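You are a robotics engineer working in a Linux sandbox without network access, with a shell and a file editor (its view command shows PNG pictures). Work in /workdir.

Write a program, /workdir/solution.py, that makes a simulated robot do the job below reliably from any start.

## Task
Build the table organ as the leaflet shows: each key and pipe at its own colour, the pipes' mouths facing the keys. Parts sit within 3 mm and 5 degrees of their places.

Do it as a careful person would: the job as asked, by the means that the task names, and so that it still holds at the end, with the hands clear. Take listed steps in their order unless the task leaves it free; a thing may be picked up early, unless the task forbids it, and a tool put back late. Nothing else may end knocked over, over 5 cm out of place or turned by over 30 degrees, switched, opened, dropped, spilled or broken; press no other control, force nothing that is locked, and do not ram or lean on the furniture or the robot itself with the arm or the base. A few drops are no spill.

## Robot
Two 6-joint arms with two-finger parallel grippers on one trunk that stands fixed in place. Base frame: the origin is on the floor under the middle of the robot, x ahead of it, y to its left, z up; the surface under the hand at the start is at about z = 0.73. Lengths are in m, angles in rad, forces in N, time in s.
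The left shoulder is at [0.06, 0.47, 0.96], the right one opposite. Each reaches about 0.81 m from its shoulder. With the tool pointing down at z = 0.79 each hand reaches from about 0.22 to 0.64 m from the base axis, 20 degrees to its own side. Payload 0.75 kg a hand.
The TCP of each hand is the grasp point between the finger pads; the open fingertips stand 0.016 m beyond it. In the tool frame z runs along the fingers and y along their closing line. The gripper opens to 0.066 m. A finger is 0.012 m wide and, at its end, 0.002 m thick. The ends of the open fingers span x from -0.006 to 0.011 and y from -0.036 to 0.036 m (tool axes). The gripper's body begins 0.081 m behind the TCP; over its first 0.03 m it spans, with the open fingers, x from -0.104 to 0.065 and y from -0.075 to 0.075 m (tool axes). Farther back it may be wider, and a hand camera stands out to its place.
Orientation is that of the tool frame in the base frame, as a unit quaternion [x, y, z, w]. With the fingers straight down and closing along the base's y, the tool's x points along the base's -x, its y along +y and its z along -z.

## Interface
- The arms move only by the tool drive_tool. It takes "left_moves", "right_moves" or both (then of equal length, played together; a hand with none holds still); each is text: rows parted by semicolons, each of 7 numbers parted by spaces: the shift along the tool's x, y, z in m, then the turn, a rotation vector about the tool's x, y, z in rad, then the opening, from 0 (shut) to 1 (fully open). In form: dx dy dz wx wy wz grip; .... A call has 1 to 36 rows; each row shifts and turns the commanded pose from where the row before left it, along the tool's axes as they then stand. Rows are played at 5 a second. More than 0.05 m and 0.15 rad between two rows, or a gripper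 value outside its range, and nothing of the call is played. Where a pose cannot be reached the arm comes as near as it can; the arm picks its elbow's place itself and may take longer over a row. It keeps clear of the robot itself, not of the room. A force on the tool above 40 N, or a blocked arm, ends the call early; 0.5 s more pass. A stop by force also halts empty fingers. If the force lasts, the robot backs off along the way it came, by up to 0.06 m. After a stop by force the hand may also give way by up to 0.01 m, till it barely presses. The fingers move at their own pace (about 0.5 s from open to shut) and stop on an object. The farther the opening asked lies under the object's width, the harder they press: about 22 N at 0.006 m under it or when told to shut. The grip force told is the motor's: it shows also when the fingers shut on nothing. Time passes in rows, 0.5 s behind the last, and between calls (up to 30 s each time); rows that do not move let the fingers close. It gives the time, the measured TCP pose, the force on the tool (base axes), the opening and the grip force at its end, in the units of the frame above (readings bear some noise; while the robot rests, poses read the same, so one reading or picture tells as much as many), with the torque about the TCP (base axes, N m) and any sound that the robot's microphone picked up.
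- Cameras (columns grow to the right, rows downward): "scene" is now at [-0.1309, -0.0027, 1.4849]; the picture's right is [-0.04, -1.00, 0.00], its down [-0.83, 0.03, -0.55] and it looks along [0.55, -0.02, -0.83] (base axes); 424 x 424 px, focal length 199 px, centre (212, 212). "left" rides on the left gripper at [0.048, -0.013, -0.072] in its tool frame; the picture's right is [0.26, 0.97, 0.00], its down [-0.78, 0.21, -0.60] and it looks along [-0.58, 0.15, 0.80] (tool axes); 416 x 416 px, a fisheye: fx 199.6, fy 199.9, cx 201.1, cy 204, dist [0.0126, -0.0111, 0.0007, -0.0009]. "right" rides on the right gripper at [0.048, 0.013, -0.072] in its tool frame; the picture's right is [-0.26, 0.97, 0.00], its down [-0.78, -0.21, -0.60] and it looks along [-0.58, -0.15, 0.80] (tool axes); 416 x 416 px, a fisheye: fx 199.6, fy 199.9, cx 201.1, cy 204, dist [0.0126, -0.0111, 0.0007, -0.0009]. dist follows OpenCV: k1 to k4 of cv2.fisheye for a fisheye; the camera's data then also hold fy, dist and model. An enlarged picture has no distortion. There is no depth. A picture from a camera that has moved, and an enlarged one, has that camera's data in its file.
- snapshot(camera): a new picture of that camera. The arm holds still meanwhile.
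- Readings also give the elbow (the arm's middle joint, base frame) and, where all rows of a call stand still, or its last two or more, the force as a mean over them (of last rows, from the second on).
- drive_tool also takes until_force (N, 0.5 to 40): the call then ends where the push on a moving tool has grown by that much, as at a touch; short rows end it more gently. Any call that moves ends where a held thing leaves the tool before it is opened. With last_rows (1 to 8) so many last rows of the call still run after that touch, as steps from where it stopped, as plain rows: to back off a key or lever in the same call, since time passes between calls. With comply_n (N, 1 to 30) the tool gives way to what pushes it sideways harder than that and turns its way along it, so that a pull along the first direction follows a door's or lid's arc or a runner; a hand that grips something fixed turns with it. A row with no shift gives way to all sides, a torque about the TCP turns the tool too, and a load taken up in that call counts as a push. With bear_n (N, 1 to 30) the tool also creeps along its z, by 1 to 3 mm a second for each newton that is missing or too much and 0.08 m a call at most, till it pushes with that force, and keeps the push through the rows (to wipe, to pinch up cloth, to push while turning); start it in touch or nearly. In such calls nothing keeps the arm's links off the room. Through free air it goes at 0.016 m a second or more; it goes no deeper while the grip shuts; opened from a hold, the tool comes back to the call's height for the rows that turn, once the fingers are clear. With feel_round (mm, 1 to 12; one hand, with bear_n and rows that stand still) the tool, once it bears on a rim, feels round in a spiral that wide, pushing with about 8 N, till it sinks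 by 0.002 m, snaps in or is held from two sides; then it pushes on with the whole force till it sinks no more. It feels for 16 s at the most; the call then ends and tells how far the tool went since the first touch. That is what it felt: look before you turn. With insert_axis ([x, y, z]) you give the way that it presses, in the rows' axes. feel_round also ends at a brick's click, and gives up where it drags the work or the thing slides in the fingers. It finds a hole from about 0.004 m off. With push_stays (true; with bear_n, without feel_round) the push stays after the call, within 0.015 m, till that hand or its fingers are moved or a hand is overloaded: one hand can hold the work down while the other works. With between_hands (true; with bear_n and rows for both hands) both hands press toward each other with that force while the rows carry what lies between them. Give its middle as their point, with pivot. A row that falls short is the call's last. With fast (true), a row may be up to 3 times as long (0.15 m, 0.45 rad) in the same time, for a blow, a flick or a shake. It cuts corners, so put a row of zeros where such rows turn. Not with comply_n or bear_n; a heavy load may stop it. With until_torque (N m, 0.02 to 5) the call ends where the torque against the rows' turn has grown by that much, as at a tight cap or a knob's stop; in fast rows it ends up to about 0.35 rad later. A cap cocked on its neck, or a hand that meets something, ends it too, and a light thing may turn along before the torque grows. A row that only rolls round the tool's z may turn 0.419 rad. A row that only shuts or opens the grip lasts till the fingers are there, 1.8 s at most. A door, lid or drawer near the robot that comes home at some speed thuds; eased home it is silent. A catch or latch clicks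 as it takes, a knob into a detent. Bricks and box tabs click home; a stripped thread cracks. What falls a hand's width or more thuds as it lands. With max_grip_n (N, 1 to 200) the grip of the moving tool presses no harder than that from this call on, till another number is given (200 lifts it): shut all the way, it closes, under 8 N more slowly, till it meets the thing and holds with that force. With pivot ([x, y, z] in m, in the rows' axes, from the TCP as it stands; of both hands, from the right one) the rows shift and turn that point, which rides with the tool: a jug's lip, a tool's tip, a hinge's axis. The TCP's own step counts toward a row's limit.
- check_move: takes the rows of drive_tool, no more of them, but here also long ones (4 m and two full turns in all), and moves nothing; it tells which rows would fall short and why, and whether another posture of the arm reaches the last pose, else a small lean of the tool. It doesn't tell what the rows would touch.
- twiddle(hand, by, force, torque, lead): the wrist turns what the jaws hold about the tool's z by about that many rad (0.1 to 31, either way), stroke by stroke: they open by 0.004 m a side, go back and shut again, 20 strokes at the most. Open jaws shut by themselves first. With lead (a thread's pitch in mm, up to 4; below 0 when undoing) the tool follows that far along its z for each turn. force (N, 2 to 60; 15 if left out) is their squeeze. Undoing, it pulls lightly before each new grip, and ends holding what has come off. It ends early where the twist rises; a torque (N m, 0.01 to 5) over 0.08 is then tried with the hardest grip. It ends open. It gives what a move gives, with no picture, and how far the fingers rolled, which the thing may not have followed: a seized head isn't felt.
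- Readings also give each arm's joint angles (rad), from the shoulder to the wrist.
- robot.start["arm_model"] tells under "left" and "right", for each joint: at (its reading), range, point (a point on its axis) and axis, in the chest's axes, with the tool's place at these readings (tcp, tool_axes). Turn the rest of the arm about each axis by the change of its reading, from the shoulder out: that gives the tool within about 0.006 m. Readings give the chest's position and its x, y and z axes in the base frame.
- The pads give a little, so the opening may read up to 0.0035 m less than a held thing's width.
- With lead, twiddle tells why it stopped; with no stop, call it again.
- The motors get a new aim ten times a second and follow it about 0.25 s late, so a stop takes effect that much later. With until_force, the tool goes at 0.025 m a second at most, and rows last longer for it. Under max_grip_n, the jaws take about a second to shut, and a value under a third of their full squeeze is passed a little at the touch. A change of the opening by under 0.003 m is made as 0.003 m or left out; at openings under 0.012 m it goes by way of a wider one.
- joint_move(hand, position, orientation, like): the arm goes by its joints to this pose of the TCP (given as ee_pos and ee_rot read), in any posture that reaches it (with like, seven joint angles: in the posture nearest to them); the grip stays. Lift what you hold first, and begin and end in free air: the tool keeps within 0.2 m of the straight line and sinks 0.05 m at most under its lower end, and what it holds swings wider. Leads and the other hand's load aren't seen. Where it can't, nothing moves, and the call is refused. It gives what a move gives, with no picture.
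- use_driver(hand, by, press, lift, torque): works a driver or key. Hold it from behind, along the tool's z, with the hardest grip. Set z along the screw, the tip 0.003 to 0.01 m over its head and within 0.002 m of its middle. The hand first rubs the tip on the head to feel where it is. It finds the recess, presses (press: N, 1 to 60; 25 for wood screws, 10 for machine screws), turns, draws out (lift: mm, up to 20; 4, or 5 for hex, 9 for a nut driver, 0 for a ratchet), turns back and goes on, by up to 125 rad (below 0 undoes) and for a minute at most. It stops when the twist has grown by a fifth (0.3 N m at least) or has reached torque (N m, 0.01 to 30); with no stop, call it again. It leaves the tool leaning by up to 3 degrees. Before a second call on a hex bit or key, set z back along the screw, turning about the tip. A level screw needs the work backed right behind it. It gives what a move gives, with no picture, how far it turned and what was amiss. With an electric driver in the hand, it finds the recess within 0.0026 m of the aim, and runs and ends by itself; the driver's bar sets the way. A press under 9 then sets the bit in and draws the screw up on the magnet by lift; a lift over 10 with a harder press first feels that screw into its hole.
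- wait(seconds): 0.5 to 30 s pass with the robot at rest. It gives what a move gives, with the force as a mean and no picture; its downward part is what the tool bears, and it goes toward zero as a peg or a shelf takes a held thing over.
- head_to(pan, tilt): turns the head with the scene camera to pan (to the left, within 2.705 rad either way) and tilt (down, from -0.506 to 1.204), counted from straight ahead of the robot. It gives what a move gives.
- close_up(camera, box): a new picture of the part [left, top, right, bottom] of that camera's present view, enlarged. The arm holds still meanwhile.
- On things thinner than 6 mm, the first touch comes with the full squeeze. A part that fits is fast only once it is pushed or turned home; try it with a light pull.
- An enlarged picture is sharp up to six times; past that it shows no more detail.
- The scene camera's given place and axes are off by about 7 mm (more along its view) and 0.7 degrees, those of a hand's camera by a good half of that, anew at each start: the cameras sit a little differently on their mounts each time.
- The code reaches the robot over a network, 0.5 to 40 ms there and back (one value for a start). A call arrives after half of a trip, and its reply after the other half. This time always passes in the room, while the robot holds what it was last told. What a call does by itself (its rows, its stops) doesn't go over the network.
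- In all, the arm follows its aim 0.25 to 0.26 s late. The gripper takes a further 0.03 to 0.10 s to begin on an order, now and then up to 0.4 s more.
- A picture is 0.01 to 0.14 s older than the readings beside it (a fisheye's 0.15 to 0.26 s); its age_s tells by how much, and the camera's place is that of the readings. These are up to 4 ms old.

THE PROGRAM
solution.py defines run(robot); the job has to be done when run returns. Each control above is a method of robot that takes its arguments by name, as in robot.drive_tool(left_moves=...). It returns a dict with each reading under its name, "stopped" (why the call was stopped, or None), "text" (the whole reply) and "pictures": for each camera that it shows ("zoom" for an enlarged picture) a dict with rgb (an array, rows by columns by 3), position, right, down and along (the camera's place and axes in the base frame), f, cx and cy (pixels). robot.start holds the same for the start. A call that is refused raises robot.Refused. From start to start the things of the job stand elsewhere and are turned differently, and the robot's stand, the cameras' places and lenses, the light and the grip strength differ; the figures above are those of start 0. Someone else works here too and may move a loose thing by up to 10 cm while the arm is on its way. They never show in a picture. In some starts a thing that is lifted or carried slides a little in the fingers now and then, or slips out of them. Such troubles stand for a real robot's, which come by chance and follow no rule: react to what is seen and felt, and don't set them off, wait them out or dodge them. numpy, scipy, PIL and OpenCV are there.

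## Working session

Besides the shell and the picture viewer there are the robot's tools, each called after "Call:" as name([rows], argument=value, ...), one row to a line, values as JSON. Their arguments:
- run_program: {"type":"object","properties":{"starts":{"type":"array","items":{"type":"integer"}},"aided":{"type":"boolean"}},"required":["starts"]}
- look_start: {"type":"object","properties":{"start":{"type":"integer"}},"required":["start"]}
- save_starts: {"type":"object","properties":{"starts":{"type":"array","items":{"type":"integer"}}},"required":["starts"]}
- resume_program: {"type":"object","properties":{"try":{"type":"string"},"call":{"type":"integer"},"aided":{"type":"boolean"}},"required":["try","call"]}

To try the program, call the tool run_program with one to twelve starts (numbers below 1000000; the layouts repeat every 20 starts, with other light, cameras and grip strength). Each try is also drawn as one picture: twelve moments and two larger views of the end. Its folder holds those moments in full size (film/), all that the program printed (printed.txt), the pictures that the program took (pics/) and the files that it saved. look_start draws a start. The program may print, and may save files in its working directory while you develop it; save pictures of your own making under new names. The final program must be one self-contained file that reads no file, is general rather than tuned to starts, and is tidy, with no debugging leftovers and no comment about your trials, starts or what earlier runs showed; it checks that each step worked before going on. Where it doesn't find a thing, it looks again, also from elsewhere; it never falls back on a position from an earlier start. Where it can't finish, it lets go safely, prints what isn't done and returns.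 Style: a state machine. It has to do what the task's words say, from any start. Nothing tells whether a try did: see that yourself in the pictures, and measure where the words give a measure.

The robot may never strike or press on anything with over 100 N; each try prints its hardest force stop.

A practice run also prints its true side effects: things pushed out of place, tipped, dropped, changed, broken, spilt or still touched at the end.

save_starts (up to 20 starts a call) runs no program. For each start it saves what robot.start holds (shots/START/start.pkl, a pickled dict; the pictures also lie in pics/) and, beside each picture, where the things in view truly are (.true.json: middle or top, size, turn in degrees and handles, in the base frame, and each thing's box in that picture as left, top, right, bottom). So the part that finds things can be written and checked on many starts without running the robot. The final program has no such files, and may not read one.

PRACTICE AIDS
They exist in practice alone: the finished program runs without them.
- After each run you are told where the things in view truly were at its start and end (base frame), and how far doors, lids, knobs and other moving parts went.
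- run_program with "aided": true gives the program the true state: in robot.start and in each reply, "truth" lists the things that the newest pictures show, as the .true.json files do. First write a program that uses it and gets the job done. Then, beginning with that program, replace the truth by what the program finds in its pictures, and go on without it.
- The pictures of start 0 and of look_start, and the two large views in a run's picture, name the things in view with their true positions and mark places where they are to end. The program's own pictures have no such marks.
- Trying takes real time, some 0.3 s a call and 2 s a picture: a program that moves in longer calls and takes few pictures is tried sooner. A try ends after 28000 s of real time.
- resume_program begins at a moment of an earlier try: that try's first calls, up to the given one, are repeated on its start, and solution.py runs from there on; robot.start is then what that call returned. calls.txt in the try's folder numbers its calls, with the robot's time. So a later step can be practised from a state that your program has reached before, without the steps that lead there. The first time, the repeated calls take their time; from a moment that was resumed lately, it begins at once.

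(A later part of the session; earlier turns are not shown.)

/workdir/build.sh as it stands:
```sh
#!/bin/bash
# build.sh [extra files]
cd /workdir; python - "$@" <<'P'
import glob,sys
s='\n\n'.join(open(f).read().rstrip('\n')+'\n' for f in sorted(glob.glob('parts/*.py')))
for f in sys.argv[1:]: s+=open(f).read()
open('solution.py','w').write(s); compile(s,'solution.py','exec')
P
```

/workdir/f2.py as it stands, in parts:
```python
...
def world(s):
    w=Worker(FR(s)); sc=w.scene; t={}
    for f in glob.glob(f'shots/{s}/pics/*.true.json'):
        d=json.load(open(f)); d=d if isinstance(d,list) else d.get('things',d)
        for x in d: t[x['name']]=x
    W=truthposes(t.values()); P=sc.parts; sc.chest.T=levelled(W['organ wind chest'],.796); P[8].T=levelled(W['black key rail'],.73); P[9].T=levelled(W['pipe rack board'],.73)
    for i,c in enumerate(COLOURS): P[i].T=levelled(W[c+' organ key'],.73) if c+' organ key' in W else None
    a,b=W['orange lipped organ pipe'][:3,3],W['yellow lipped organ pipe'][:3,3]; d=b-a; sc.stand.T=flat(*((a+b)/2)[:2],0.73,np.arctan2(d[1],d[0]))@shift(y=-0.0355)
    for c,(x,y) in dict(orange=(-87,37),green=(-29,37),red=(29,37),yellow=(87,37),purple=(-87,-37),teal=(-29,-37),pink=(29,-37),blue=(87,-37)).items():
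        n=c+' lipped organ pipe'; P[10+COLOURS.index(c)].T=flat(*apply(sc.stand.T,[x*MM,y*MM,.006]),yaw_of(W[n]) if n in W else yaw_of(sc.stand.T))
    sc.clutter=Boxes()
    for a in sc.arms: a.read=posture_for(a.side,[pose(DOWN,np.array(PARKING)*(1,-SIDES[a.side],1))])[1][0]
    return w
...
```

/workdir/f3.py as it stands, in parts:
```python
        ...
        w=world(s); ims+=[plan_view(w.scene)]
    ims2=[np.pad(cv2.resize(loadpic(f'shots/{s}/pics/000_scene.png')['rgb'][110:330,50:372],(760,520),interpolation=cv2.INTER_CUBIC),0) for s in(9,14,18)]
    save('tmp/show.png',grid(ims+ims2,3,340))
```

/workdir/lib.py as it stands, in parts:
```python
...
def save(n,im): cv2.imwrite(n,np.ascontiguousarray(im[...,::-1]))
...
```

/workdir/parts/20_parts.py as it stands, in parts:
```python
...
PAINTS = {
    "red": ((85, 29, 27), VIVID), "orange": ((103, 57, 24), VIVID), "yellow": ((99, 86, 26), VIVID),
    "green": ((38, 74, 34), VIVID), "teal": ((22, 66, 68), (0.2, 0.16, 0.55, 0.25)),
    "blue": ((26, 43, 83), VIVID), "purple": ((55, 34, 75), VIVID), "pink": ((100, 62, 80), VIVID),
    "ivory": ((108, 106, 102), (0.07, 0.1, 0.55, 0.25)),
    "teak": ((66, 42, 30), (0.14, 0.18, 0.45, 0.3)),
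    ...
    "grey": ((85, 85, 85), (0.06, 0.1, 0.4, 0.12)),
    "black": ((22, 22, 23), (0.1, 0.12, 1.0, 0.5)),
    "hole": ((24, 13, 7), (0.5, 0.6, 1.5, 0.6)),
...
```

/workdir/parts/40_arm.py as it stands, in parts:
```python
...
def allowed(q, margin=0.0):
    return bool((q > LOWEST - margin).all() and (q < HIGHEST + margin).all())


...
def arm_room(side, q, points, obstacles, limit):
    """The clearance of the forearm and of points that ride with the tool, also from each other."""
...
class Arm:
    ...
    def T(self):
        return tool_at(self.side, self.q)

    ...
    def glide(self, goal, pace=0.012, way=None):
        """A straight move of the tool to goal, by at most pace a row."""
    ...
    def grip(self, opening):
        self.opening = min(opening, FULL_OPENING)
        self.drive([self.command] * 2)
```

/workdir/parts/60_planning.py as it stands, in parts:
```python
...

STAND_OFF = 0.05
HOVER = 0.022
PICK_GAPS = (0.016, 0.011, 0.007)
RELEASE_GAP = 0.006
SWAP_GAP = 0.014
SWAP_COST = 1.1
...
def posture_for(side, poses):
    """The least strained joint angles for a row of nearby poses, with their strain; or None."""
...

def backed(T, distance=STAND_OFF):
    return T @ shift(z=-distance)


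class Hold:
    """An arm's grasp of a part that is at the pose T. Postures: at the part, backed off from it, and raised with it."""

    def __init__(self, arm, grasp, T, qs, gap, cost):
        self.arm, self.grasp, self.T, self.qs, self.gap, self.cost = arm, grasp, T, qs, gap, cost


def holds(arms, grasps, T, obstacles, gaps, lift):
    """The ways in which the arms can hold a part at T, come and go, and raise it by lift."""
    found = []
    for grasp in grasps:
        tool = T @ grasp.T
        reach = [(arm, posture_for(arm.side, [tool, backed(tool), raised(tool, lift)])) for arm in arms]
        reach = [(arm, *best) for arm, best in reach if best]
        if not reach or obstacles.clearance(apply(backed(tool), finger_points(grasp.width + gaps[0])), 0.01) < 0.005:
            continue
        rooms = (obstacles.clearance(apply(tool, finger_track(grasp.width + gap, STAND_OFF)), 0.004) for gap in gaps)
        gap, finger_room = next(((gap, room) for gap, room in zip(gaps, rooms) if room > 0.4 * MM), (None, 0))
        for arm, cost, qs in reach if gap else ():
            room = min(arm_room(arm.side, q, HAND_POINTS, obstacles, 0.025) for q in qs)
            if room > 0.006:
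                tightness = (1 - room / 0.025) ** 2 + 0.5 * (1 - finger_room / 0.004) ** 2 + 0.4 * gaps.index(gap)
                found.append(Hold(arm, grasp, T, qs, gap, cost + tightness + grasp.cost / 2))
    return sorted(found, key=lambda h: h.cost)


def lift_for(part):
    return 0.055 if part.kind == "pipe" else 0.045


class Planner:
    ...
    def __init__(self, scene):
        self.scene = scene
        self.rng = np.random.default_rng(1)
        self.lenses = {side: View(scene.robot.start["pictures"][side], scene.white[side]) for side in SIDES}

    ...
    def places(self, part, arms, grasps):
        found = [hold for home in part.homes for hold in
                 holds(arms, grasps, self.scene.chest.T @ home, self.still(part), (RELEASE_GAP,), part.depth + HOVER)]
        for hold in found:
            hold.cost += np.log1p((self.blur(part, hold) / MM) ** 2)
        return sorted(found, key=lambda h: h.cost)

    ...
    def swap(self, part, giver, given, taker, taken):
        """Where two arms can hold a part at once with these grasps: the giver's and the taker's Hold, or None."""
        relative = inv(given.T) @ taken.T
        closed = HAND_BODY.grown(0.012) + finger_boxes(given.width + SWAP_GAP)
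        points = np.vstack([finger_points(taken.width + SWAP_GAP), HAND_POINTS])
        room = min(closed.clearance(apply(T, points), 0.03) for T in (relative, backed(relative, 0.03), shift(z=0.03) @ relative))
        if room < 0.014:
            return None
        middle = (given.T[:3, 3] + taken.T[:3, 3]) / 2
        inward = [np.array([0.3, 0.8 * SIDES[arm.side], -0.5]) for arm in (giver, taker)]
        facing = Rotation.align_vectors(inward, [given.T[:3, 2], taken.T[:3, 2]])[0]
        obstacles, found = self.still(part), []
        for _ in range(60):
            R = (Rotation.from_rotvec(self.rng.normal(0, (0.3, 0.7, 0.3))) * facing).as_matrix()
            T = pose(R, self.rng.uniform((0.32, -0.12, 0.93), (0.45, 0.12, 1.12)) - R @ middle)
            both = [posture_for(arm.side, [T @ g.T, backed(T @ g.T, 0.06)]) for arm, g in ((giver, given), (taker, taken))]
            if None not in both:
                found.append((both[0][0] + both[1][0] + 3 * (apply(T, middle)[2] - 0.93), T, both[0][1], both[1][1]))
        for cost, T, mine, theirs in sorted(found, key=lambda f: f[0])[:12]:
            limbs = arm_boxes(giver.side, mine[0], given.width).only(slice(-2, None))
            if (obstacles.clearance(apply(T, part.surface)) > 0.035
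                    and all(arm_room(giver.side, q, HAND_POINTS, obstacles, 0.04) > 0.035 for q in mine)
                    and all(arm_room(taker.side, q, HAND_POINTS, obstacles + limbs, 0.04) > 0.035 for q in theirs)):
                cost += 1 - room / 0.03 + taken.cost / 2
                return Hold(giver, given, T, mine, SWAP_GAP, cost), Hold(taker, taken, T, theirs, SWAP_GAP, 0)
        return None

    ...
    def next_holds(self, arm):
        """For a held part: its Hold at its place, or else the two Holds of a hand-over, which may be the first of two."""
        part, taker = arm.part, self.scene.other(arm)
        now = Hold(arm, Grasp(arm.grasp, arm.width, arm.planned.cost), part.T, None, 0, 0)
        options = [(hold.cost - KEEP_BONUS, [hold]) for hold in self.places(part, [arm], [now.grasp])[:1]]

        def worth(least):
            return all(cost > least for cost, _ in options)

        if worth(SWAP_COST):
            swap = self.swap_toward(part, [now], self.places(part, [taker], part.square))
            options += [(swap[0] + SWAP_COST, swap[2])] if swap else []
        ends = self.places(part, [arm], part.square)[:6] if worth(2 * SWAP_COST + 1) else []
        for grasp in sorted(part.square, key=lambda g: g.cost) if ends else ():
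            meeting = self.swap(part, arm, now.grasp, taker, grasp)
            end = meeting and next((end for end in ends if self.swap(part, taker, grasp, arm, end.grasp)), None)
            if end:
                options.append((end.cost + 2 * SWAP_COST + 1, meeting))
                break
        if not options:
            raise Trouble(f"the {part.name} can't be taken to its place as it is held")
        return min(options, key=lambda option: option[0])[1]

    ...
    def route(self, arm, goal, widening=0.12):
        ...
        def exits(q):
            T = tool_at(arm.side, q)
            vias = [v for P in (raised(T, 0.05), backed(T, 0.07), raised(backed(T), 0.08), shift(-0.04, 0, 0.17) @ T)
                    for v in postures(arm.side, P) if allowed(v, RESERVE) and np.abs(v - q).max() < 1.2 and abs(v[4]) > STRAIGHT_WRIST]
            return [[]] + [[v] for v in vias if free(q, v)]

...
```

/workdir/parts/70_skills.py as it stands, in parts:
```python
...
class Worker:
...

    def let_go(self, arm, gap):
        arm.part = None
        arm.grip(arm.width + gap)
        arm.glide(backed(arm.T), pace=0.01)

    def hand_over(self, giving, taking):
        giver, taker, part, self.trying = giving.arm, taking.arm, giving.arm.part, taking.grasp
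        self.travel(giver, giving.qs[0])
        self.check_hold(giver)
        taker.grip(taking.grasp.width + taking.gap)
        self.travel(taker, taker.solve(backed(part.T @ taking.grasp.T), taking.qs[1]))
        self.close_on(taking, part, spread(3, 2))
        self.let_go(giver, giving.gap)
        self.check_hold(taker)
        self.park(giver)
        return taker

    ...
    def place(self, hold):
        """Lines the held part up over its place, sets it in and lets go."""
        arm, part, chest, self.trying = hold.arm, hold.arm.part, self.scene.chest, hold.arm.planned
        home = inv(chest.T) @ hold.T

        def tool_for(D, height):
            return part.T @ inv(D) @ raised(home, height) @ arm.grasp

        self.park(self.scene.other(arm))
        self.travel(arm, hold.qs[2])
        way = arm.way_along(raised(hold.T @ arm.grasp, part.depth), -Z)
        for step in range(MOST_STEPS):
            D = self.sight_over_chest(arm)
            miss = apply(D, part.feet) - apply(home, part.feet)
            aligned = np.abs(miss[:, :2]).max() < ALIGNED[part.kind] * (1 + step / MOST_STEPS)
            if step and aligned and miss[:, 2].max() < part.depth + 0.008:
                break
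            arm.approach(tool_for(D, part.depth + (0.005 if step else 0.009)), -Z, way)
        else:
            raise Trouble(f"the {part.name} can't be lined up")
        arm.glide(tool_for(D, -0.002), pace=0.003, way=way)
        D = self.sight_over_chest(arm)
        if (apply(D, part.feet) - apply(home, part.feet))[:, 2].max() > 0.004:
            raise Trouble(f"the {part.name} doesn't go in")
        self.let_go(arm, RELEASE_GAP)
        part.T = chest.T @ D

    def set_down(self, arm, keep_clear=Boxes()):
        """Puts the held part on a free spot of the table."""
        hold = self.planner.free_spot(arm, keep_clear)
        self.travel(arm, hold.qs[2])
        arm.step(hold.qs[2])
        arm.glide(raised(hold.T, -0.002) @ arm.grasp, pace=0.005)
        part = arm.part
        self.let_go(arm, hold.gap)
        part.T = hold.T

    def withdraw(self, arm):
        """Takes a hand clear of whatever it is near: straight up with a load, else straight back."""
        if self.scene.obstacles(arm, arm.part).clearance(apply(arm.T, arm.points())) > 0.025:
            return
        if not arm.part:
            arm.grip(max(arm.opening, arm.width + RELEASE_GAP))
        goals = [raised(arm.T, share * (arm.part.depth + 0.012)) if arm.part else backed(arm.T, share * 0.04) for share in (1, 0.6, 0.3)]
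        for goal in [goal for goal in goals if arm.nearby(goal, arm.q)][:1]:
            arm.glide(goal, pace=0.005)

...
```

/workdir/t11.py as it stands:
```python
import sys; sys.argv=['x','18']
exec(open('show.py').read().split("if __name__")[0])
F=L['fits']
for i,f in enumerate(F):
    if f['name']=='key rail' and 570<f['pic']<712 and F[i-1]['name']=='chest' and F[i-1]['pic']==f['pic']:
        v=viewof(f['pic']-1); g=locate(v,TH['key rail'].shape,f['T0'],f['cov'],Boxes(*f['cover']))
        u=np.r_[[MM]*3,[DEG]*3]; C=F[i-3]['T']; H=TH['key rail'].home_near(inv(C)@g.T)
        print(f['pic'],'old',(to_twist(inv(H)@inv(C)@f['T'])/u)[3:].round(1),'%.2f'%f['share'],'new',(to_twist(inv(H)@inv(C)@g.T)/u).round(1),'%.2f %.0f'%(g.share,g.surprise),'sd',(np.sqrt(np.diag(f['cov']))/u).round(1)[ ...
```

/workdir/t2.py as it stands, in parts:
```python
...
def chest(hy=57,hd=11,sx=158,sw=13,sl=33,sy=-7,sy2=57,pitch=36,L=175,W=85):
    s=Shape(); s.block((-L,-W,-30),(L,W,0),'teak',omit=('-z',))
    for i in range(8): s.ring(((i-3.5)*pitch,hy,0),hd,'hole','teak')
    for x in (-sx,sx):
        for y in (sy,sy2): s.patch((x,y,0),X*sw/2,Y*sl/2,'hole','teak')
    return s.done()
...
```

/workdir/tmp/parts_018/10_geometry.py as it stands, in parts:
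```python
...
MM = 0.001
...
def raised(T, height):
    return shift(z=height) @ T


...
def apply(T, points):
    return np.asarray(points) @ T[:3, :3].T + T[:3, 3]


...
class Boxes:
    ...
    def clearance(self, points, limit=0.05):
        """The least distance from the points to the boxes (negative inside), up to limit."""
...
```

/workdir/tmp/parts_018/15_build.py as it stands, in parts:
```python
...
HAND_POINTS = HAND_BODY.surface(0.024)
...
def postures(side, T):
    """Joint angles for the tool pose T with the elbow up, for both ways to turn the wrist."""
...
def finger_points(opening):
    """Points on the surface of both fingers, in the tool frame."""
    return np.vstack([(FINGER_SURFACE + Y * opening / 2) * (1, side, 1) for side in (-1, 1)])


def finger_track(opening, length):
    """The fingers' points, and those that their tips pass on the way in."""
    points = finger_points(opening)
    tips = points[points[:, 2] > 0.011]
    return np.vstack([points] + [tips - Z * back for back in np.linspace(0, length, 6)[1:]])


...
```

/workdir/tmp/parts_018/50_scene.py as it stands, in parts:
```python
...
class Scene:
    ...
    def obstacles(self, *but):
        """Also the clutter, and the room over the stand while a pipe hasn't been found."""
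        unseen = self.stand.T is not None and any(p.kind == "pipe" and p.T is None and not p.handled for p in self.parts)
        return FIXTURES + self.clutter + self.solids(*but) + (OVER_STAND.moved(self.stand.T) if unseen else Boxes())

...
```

View /workdir/tmp/show.png

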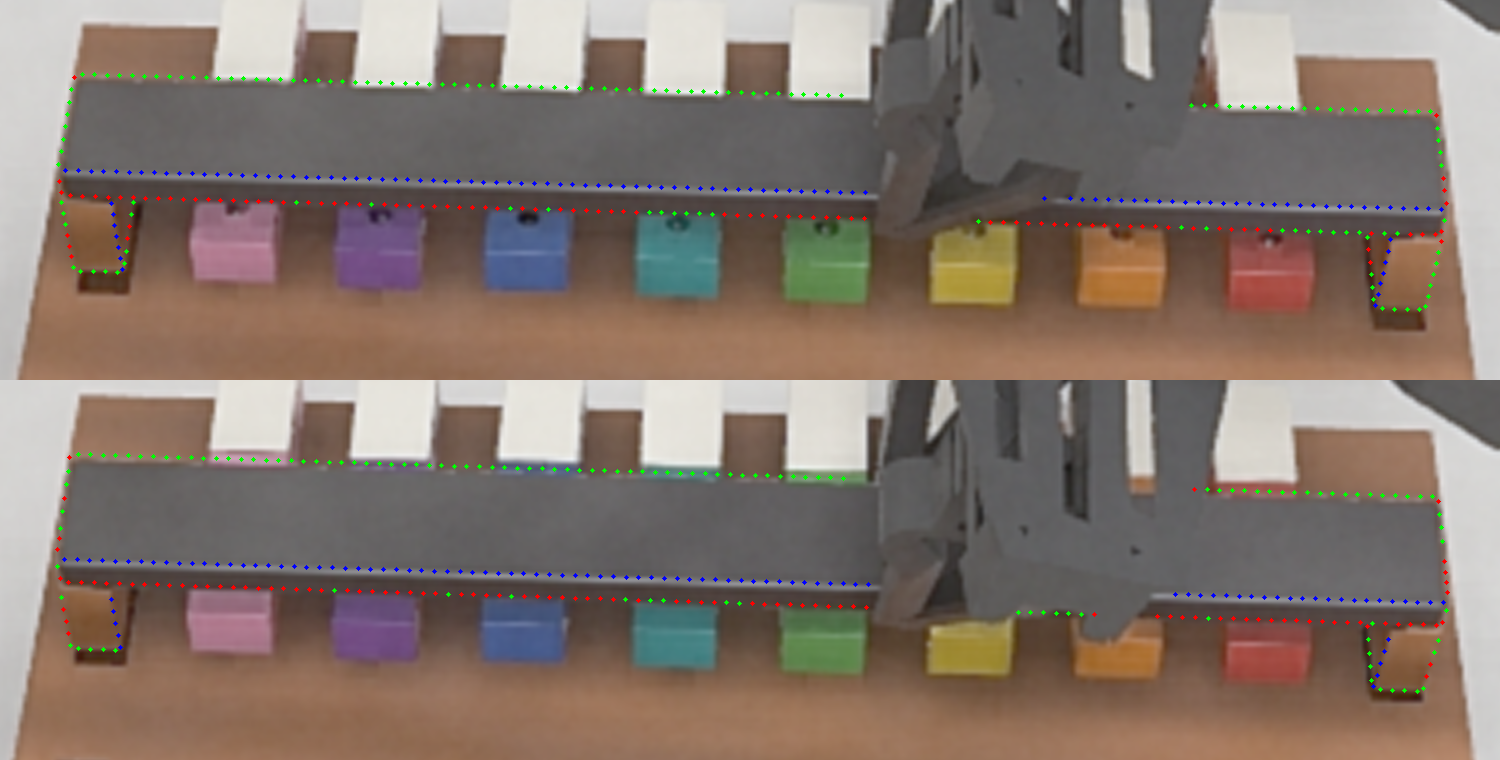

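```bash
cd /workdir && sed -i 's/"black": ((22, 22, 23), (0.1, 0.12, 1.0, 0.5)),/"black": ((22, 22, 23), (0.2, 0.18, 1.0, 0.5)),/' parts/20_parts.py && ./build.sh && python t11.py | cut -c1-100 | head -14; head -c 1500 t10.py; echo; ls runs; ls shots | wc -l; head -c 600 lib.py
```

```text
577 old [ 3.  -0.2  0.6] 0.80 new [-0.   1.9 30.1 -0.4 -0.3  0.6] 0.88 1 sd 1.1
582 old [ 1.7 -0.4 -0.1] 0.71 new [ 0.4 -1.5 21.7 -2.3 -0.5 -0. ] 0.91 13 sd 1.1
587 old [11.3  0.3 -0.4] 0.77 new [ 0.6 -1.6 16.2 -4.  -0.1  0. ] 0.86 12 sd 1.1
592 old [-3.6 -1.   0.6] 0.43 new [-0.5  0.5 16.4 -9.1 -1.3  0.7] 0.78 14 sd 1.1
597 old [3.3 0.5 0.3] 0.67 new [-2.4  2.1 12.3  1.5  0.4  0.4] 0.88 14 sd 1.1
602 old [ 1.1 -0.5 -0. ] 0.59 new [ 0.4 -0.6 16.4 -3.6 -0.6  0.1] 0.88 13 sd 1.1
606 old [13.4 -1.6 -0.5] 0.90 new [ 0.3 -1.   5.7 -0.2 -2.1 -0.3] 0.93 15 sd 1.1
612 old [ 9.2  0.6 -0.2] 0.83 new [-1.9 -1.4 27.8 -7.3  0.2  0.3] 0.89 1 sd 1.1
617 old [-4.4  0.1 -0.1] 0.53 new [  0.2  -1.8  19.8 -10.2  -0.1   0.1] 0.85 2 sd 1.1
622 old [ 4.3 -0.3  0.4] 0.54 new [-0.7  0.2 15.9 -4.2 -0.4  0.4] 0.79 2 sd 1.1
627 old [2.4 0.1 0.2] 0.62 new [-1.1  4.6 13.2 -0.4 -0.   0.3] 0.87 13 sd 1.1
632 old [12.5  0.5 -0.3] 0.89 new [ 0.6 -1.6 17.2 -3.8  0.2  0.1] 0.91 14 sd 1.1
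637 old [-5.6 -1.2  0.3] 0.43 new [  0.5  -3.   16.8 -11.   -1.2   0.2] 0.79 1 sd 1.1
642 old [13.6  0.3  0.1] 0.72 new [ 0.2  1.9 17.6 -1.4 -0.1  0.5] 0.93 12 sd 1.2
exec(open('t7.py').read().split("if __name__")[0])
for st in (0,1,3,8,9,10,14,18):
    log,t0,t1=pickle.load(open(f'runs/008_start{st}/log.pkl','rb')); W=TW(t0)
    sc=Scene(FR(pickle.load(open(f'shots/{st}/start.pkl','rb'))))
    for a in sc.arms: a.read=[q for q in postures(a.side,pose(DOWN,[.25,-.62*SIDES[a.side],1.12]))][0]
    v=View(mosaic([l[3] for l in log[:3]]),sc.white['scene']); t=time.time(); sc.search(v); print(st,'%.1f'%(time.time()-t),[m.name for m in sc.missing()],sc.stand.T is not None and (sc.stand.T[:3,3].round(3),round(yaw_of(sc.stand.T)/DEG)),end=' ')
    t=time.time(); sc.check(v); print('%.1f'%(time.time()-t),[m.name for m in sc.missing()])

002_start1
003_start0
004_start0
005_start1
006_start2
007_start2
008_start0
008_start1
008_start10
008_start14
008_start18
008_start3
008_start8
008_start9
009_start2
010_start3
011_start5
012_start5
013_start5
014_start5
015_start5
016_start5
017_start5
018_start0
20
import numpy as np, cv2, pickle, json, glob, time, sys
from scipy.spatial.transform import Rotation
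for _f in sorted(glob.glob('/workdir/parts/*.py')):
    exec(compile(open(_f).read(),_f,'exec'))
np.set_printoptions(suppress=True,linewidth=200)
J6=[0,1,3,4,5,6]
def loadpic(p):
    d=json.load(open(p[:-4]+'.json')); d['rgb']=cv2.imread(p)[...,::-1].copy(); return d
def save(n,im): cv2.imwrite(n,np.ascontiguousarray(im[...,::-1]))
def rgb8(v,g=1.0): return (255*np.clip(v.image*0.8,0,1)**g).astype(np.uint8)
def grid(ims,cols,h=424,names=None):
    ims=[np.ascontiguousarray(cv2.resize(i,(int(roun
```

```bash
cd /workdir && python - <<'P'
def sub(f,a,b,n=1):
    s=open(f).read(); assert s.count(a)>=1,(f,a); open(f,'w').write(s.replace(a,b) if n==0 else s.replace(a,b,n))
f='parts/60_planning.py'
sub(f,"STAND_OFF = 0.05\n","STAND_OFFS = (0.05, 0.08)\n")
sub(f,"RELEASE_GAP = 0.006\n","RELEASE_GAPS = (0.014, 0.009, 0.005)\n")
sub(f,"def backed(T, distance=STAND_OFF):","def backed(T, distance):")
sub(f,'''    def __init__(self, arm, grasp, T, qs, gap, cost):
        self.arm, self.grasp, self.T, self.qs, self.gap, self.cost = arm, grasp, T, qs, gap, cost
''','''    def __init__(self, arm, grasp, T, qs=(), gap=SWAP_GAP, stand_off=STAND_OFFS[0], cost=0.0):
        self.arm, self.grasp, self.T, self.qs = arm, grasp, T, qs
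        self.gap, self.stand_off, self.cost = gap, stand_off, cost
''')
s=open(f).read()
a=s.index("    found = []\n    for grasp in grasps:\n        tool = T @ grasp.T"); b=s.index("def lift_for")
s=s[:a]+'''    found = []
    for grasp in grasps:
        tool = T @ grasp.T
        able = [arm for arm in arms if any(allowed(q) for q in postures(arm.side, tool))]
        fingers = finger_points(grasp.width + gaps[0])
        stand_off = able and next((d for d in STAND_OFFS if obstacles.clearance(apply(backed(tool, d), fingers), 0.01) > 0.007), 0)
        if not stand_off:
            continue
        leeways = [obstacles.clearance(apply(tool, finger_track(grasp.width + gap, stand_off)), min(gap / 2, 0.005)) for gap in gaps]
        widest = int(np.argmax(leeways))
        for arm in able if leeways[widest] > 0.4 * MM else ():
            best = posture_for(arm.side, [tool, backed(tool, stand_off), raised(tool, lift)])
            room = best and min(arm_room(arm.side, q, HAND_POINTS, obstacles, 0.025) for q in best[1])
            if best and room > 0.006:
                tightness = (1 - room / 0.025) ** 2 + 2 * (1 - leeways[widest] / 0.005) ** 2 + 0.1 * widest + 10 * (stand_off - STAND_OFFS[0])
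                found.append(Hold(arm, grasp, T, best[1], gaps[widest], stand_off, best[0] + tightness + grasp.cost / 2))
    return sorted(found, key=lambda h: h.cost)


'''+s[b:]
open(f,'w').write(s)
sub(f,"(RELEASE_GAP,)","RELEASE_GAPS")
sub(f,"Hold(giver, given, T, mine, SWAP_GAP, cost), Hold(taker, taken, T, theirs, SWAP_GAP, 0)","Hold(giver, given, T, mine, cost=cost), Hold(taker, taken, T, theirs)")
sub(f,"part.T, None, 0, 0)","part.T)")
sub(f,"raised(backed(T), 0.08)","raised(backed(T, 0.05), 0.08)")
f='parts/70_skills.py'
sub(f,'''    def let_go(self, arm, gap):
        arm.part = None
        arm.grip(arm.width + gap)
        arm.glide(backed(arm.T), pace=0.01)
''','''    def let_go(self, hold):
        arm = hold.arm
        arm.part = None
        arm.grip(arm.width + hold.gap)
        arm.glide(backed(arm.T, hold.stand_off), pace=0.01)
''')
sub(f,"backed(part.T @ taking.grasp.T)","backed(part.T @ taking.grasp.T, taking.stand_off)")
sub(f,"self.let_go(giver, giving.gap)","self.let_go(giving)")
sub(f,"self.let_go(arm, RELEASE_GAP)","self.let_go(hold)")
sub(f,"self.let_go(arm, hold.gap)","self.let_go(hold)")
sub(f,"arm.width + RELEASE_GAP)","arm.width + RELEASE_GAPS[-1])")
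P
(python f2.py 0 1 2 3 4 5 6 7 8 9 > tmp/fa.txt 2>&1 &) ; python f2.py 10 11 12 13 14 15 16 17 18 19 > tmp/fb.txt 2>&1; sleep 20; cat tmp/fa.txt tmp/fb.txt
```

```text
 0 [ 0.5  -0.03]   87 ......hh .. hhh..... stand [0.41 0.3 ] -88 worst 1.7 24s
 1 [ 0.45 -0.05]  -89 .h...... .. ..hhhhhh stand [0.47 0.32] -61 worst 1.6 26s
 2 [0.48 0.02]  -92 hhh..... .. ...hhhhh stand [0.51 0.36] -72 worst 1.9 29s
 3 [0.49 0.01]  -91 hh...... .. ...hhhhh stand [0.43 0.36] -82 worst 1.8 29s
 4 [ 0.49 -0.01]  -87 hh...... .. .hhhhhhh stand [0.55 0.34] -96 worst 1.8 24s
 5 [ 0.49 -0.05]  -90 h....... .. ...hh.hh stand [0.42 0.26] -95 worst 1.6 23s
 6 [0.48 0.02]  -92 hh.h.... .. ...hhhhh stand [0.36 0.34] -116 worst 1.8 28s
 7 [ 0.51 -0.03]  -90 h....... .. .hhhhhhh stand [0.53 0.3 ] -100 worst 2.0 18s
 8 [ 0.44 -0.06]  -93 ........ .. ..hhhhhh stand [0.4 0.3] -88 worst 1.6 27s
 9 [ 0.62 -0.06]    8 ...XXXXX .. h.hhXXXX stand [0.5  0.22] -81 worst 3.2 11s
10 [ 0.54 -0.15]  -93 ........ .. .h.hh.hh stand [0.55 0.2 ] -119 worst 1.6 16s
11 [0.55 0.06]  -92 hhhh.... .h .hhhhhhh stand [0.45 0.39] -113 worst 3.1 19s
12 [ 0.53 -0.04]  -89 hhh..... .. ...hhhhh stand [0.56 0.33] -73 worst 3.1 20s
13 [ 0.46 -0.06]  -90 .h...... .. ..hhhhhh stand [0.54 0.29] -63 worst 1.6 26s
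14 [0.55 0.  ]  156 XX...... .. hhhh.... stand [0.36 0.32] -77 worst 2.1 19s
15 [0.47 0.02]  -90 hh...... .. ...hhhhh stand [0.56 0.36] -75 worst 1.7 29s
16 [0.48 0.01]  -83 h....... .. ....hhhh stand [0.45 0.37] -81 worst 1.8 22s
17 [ 0.44 -0.1 ]  -88 ........ .. ..hhh.hh stand [0.32 0.27] -72 worst 1.6 29s
18 [ 0.53 -0.02] -177 XXX..... .. hhhhhh.. stand [0.5  0.23] -65 worst 2.2 23s
19 [0.48 0.02]  -88 hhh..... .. ...hhhhh stand [0.47 0.35] -82 worst 1.8 27s
```

```bash
cd /workdir && cat > t13.py <<'P'
exec(open('f2.py').read().split("if __name__")[0])
ims=[]
for s in map(int,sys.argv[1:]):
    w=world(s); sc=w.scene; im=np.full((420,700,3),255,'u1'); px=lambda p:(np.c_[350-p[:,1]*550,420-(p[:,0]-0.12)*550]).astype(np.int32)
    for x in np.arange(.2,.9,.1): cv2.line(im,(0,int(420-(x-.12)*550)),(700,int(420-(x-.12)*550)),(225,225,225)); cv2.putText(im,'%.1f'%x,(0,int(420-(x-.12)*550)),0,.4,(0,0,0))
    for y in np.arange(-.6,.61,.1): cv2.line(im,(int(350-y*550),0),(int(350-y*550),420),(225,225,225)); cv2.putText(im,'%.1f'%y,(int(350-y*550),415),0,.4,(0,0,0))
    for t in [sc.chest,sc.stand]+sc.parts:
        if t.T is None: continue
        n=t.name.split()[0]; c={'chest':'teak','key':'black','pipe':'oak'}.get(n,n); c='pine' if t.name=='pipe rack' else c
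        cv2.fillConvexPoly(im,cv2.convexHull(px(apply(t.T,t.surface))),[int(min(255,v*2.3)) for v in PAINTS[c][0]])
    for p in sc.parts[:8]: cv2.fillConvexPoly(im,cv2.convexHull(px(apply(sc.chest.T@p.homes[0],p.surface))),[int(min(255,v*1.5)) for v in PAINTS[p.name.split()[0]][0]])
    ims.append(im); ims.append(cv2.resize(cv2.imread(f'shots/{s}/pics/000_scene.png' if os.path.exists(f'shots/{s}/pics/000_scene.png') else glob.glob(f'shots/{s}/pics/*scene.png')[0])[130:320,50:374,::-1],(700,420)))
save('tmp/show.png',np.vstack([np.hstack(ims[i:i+2]) for i in range(0,len(ims),2)]))
P
sed -i '1a import os' t13.py; python t13.py 9 14 18
```

```text
(no output)
```

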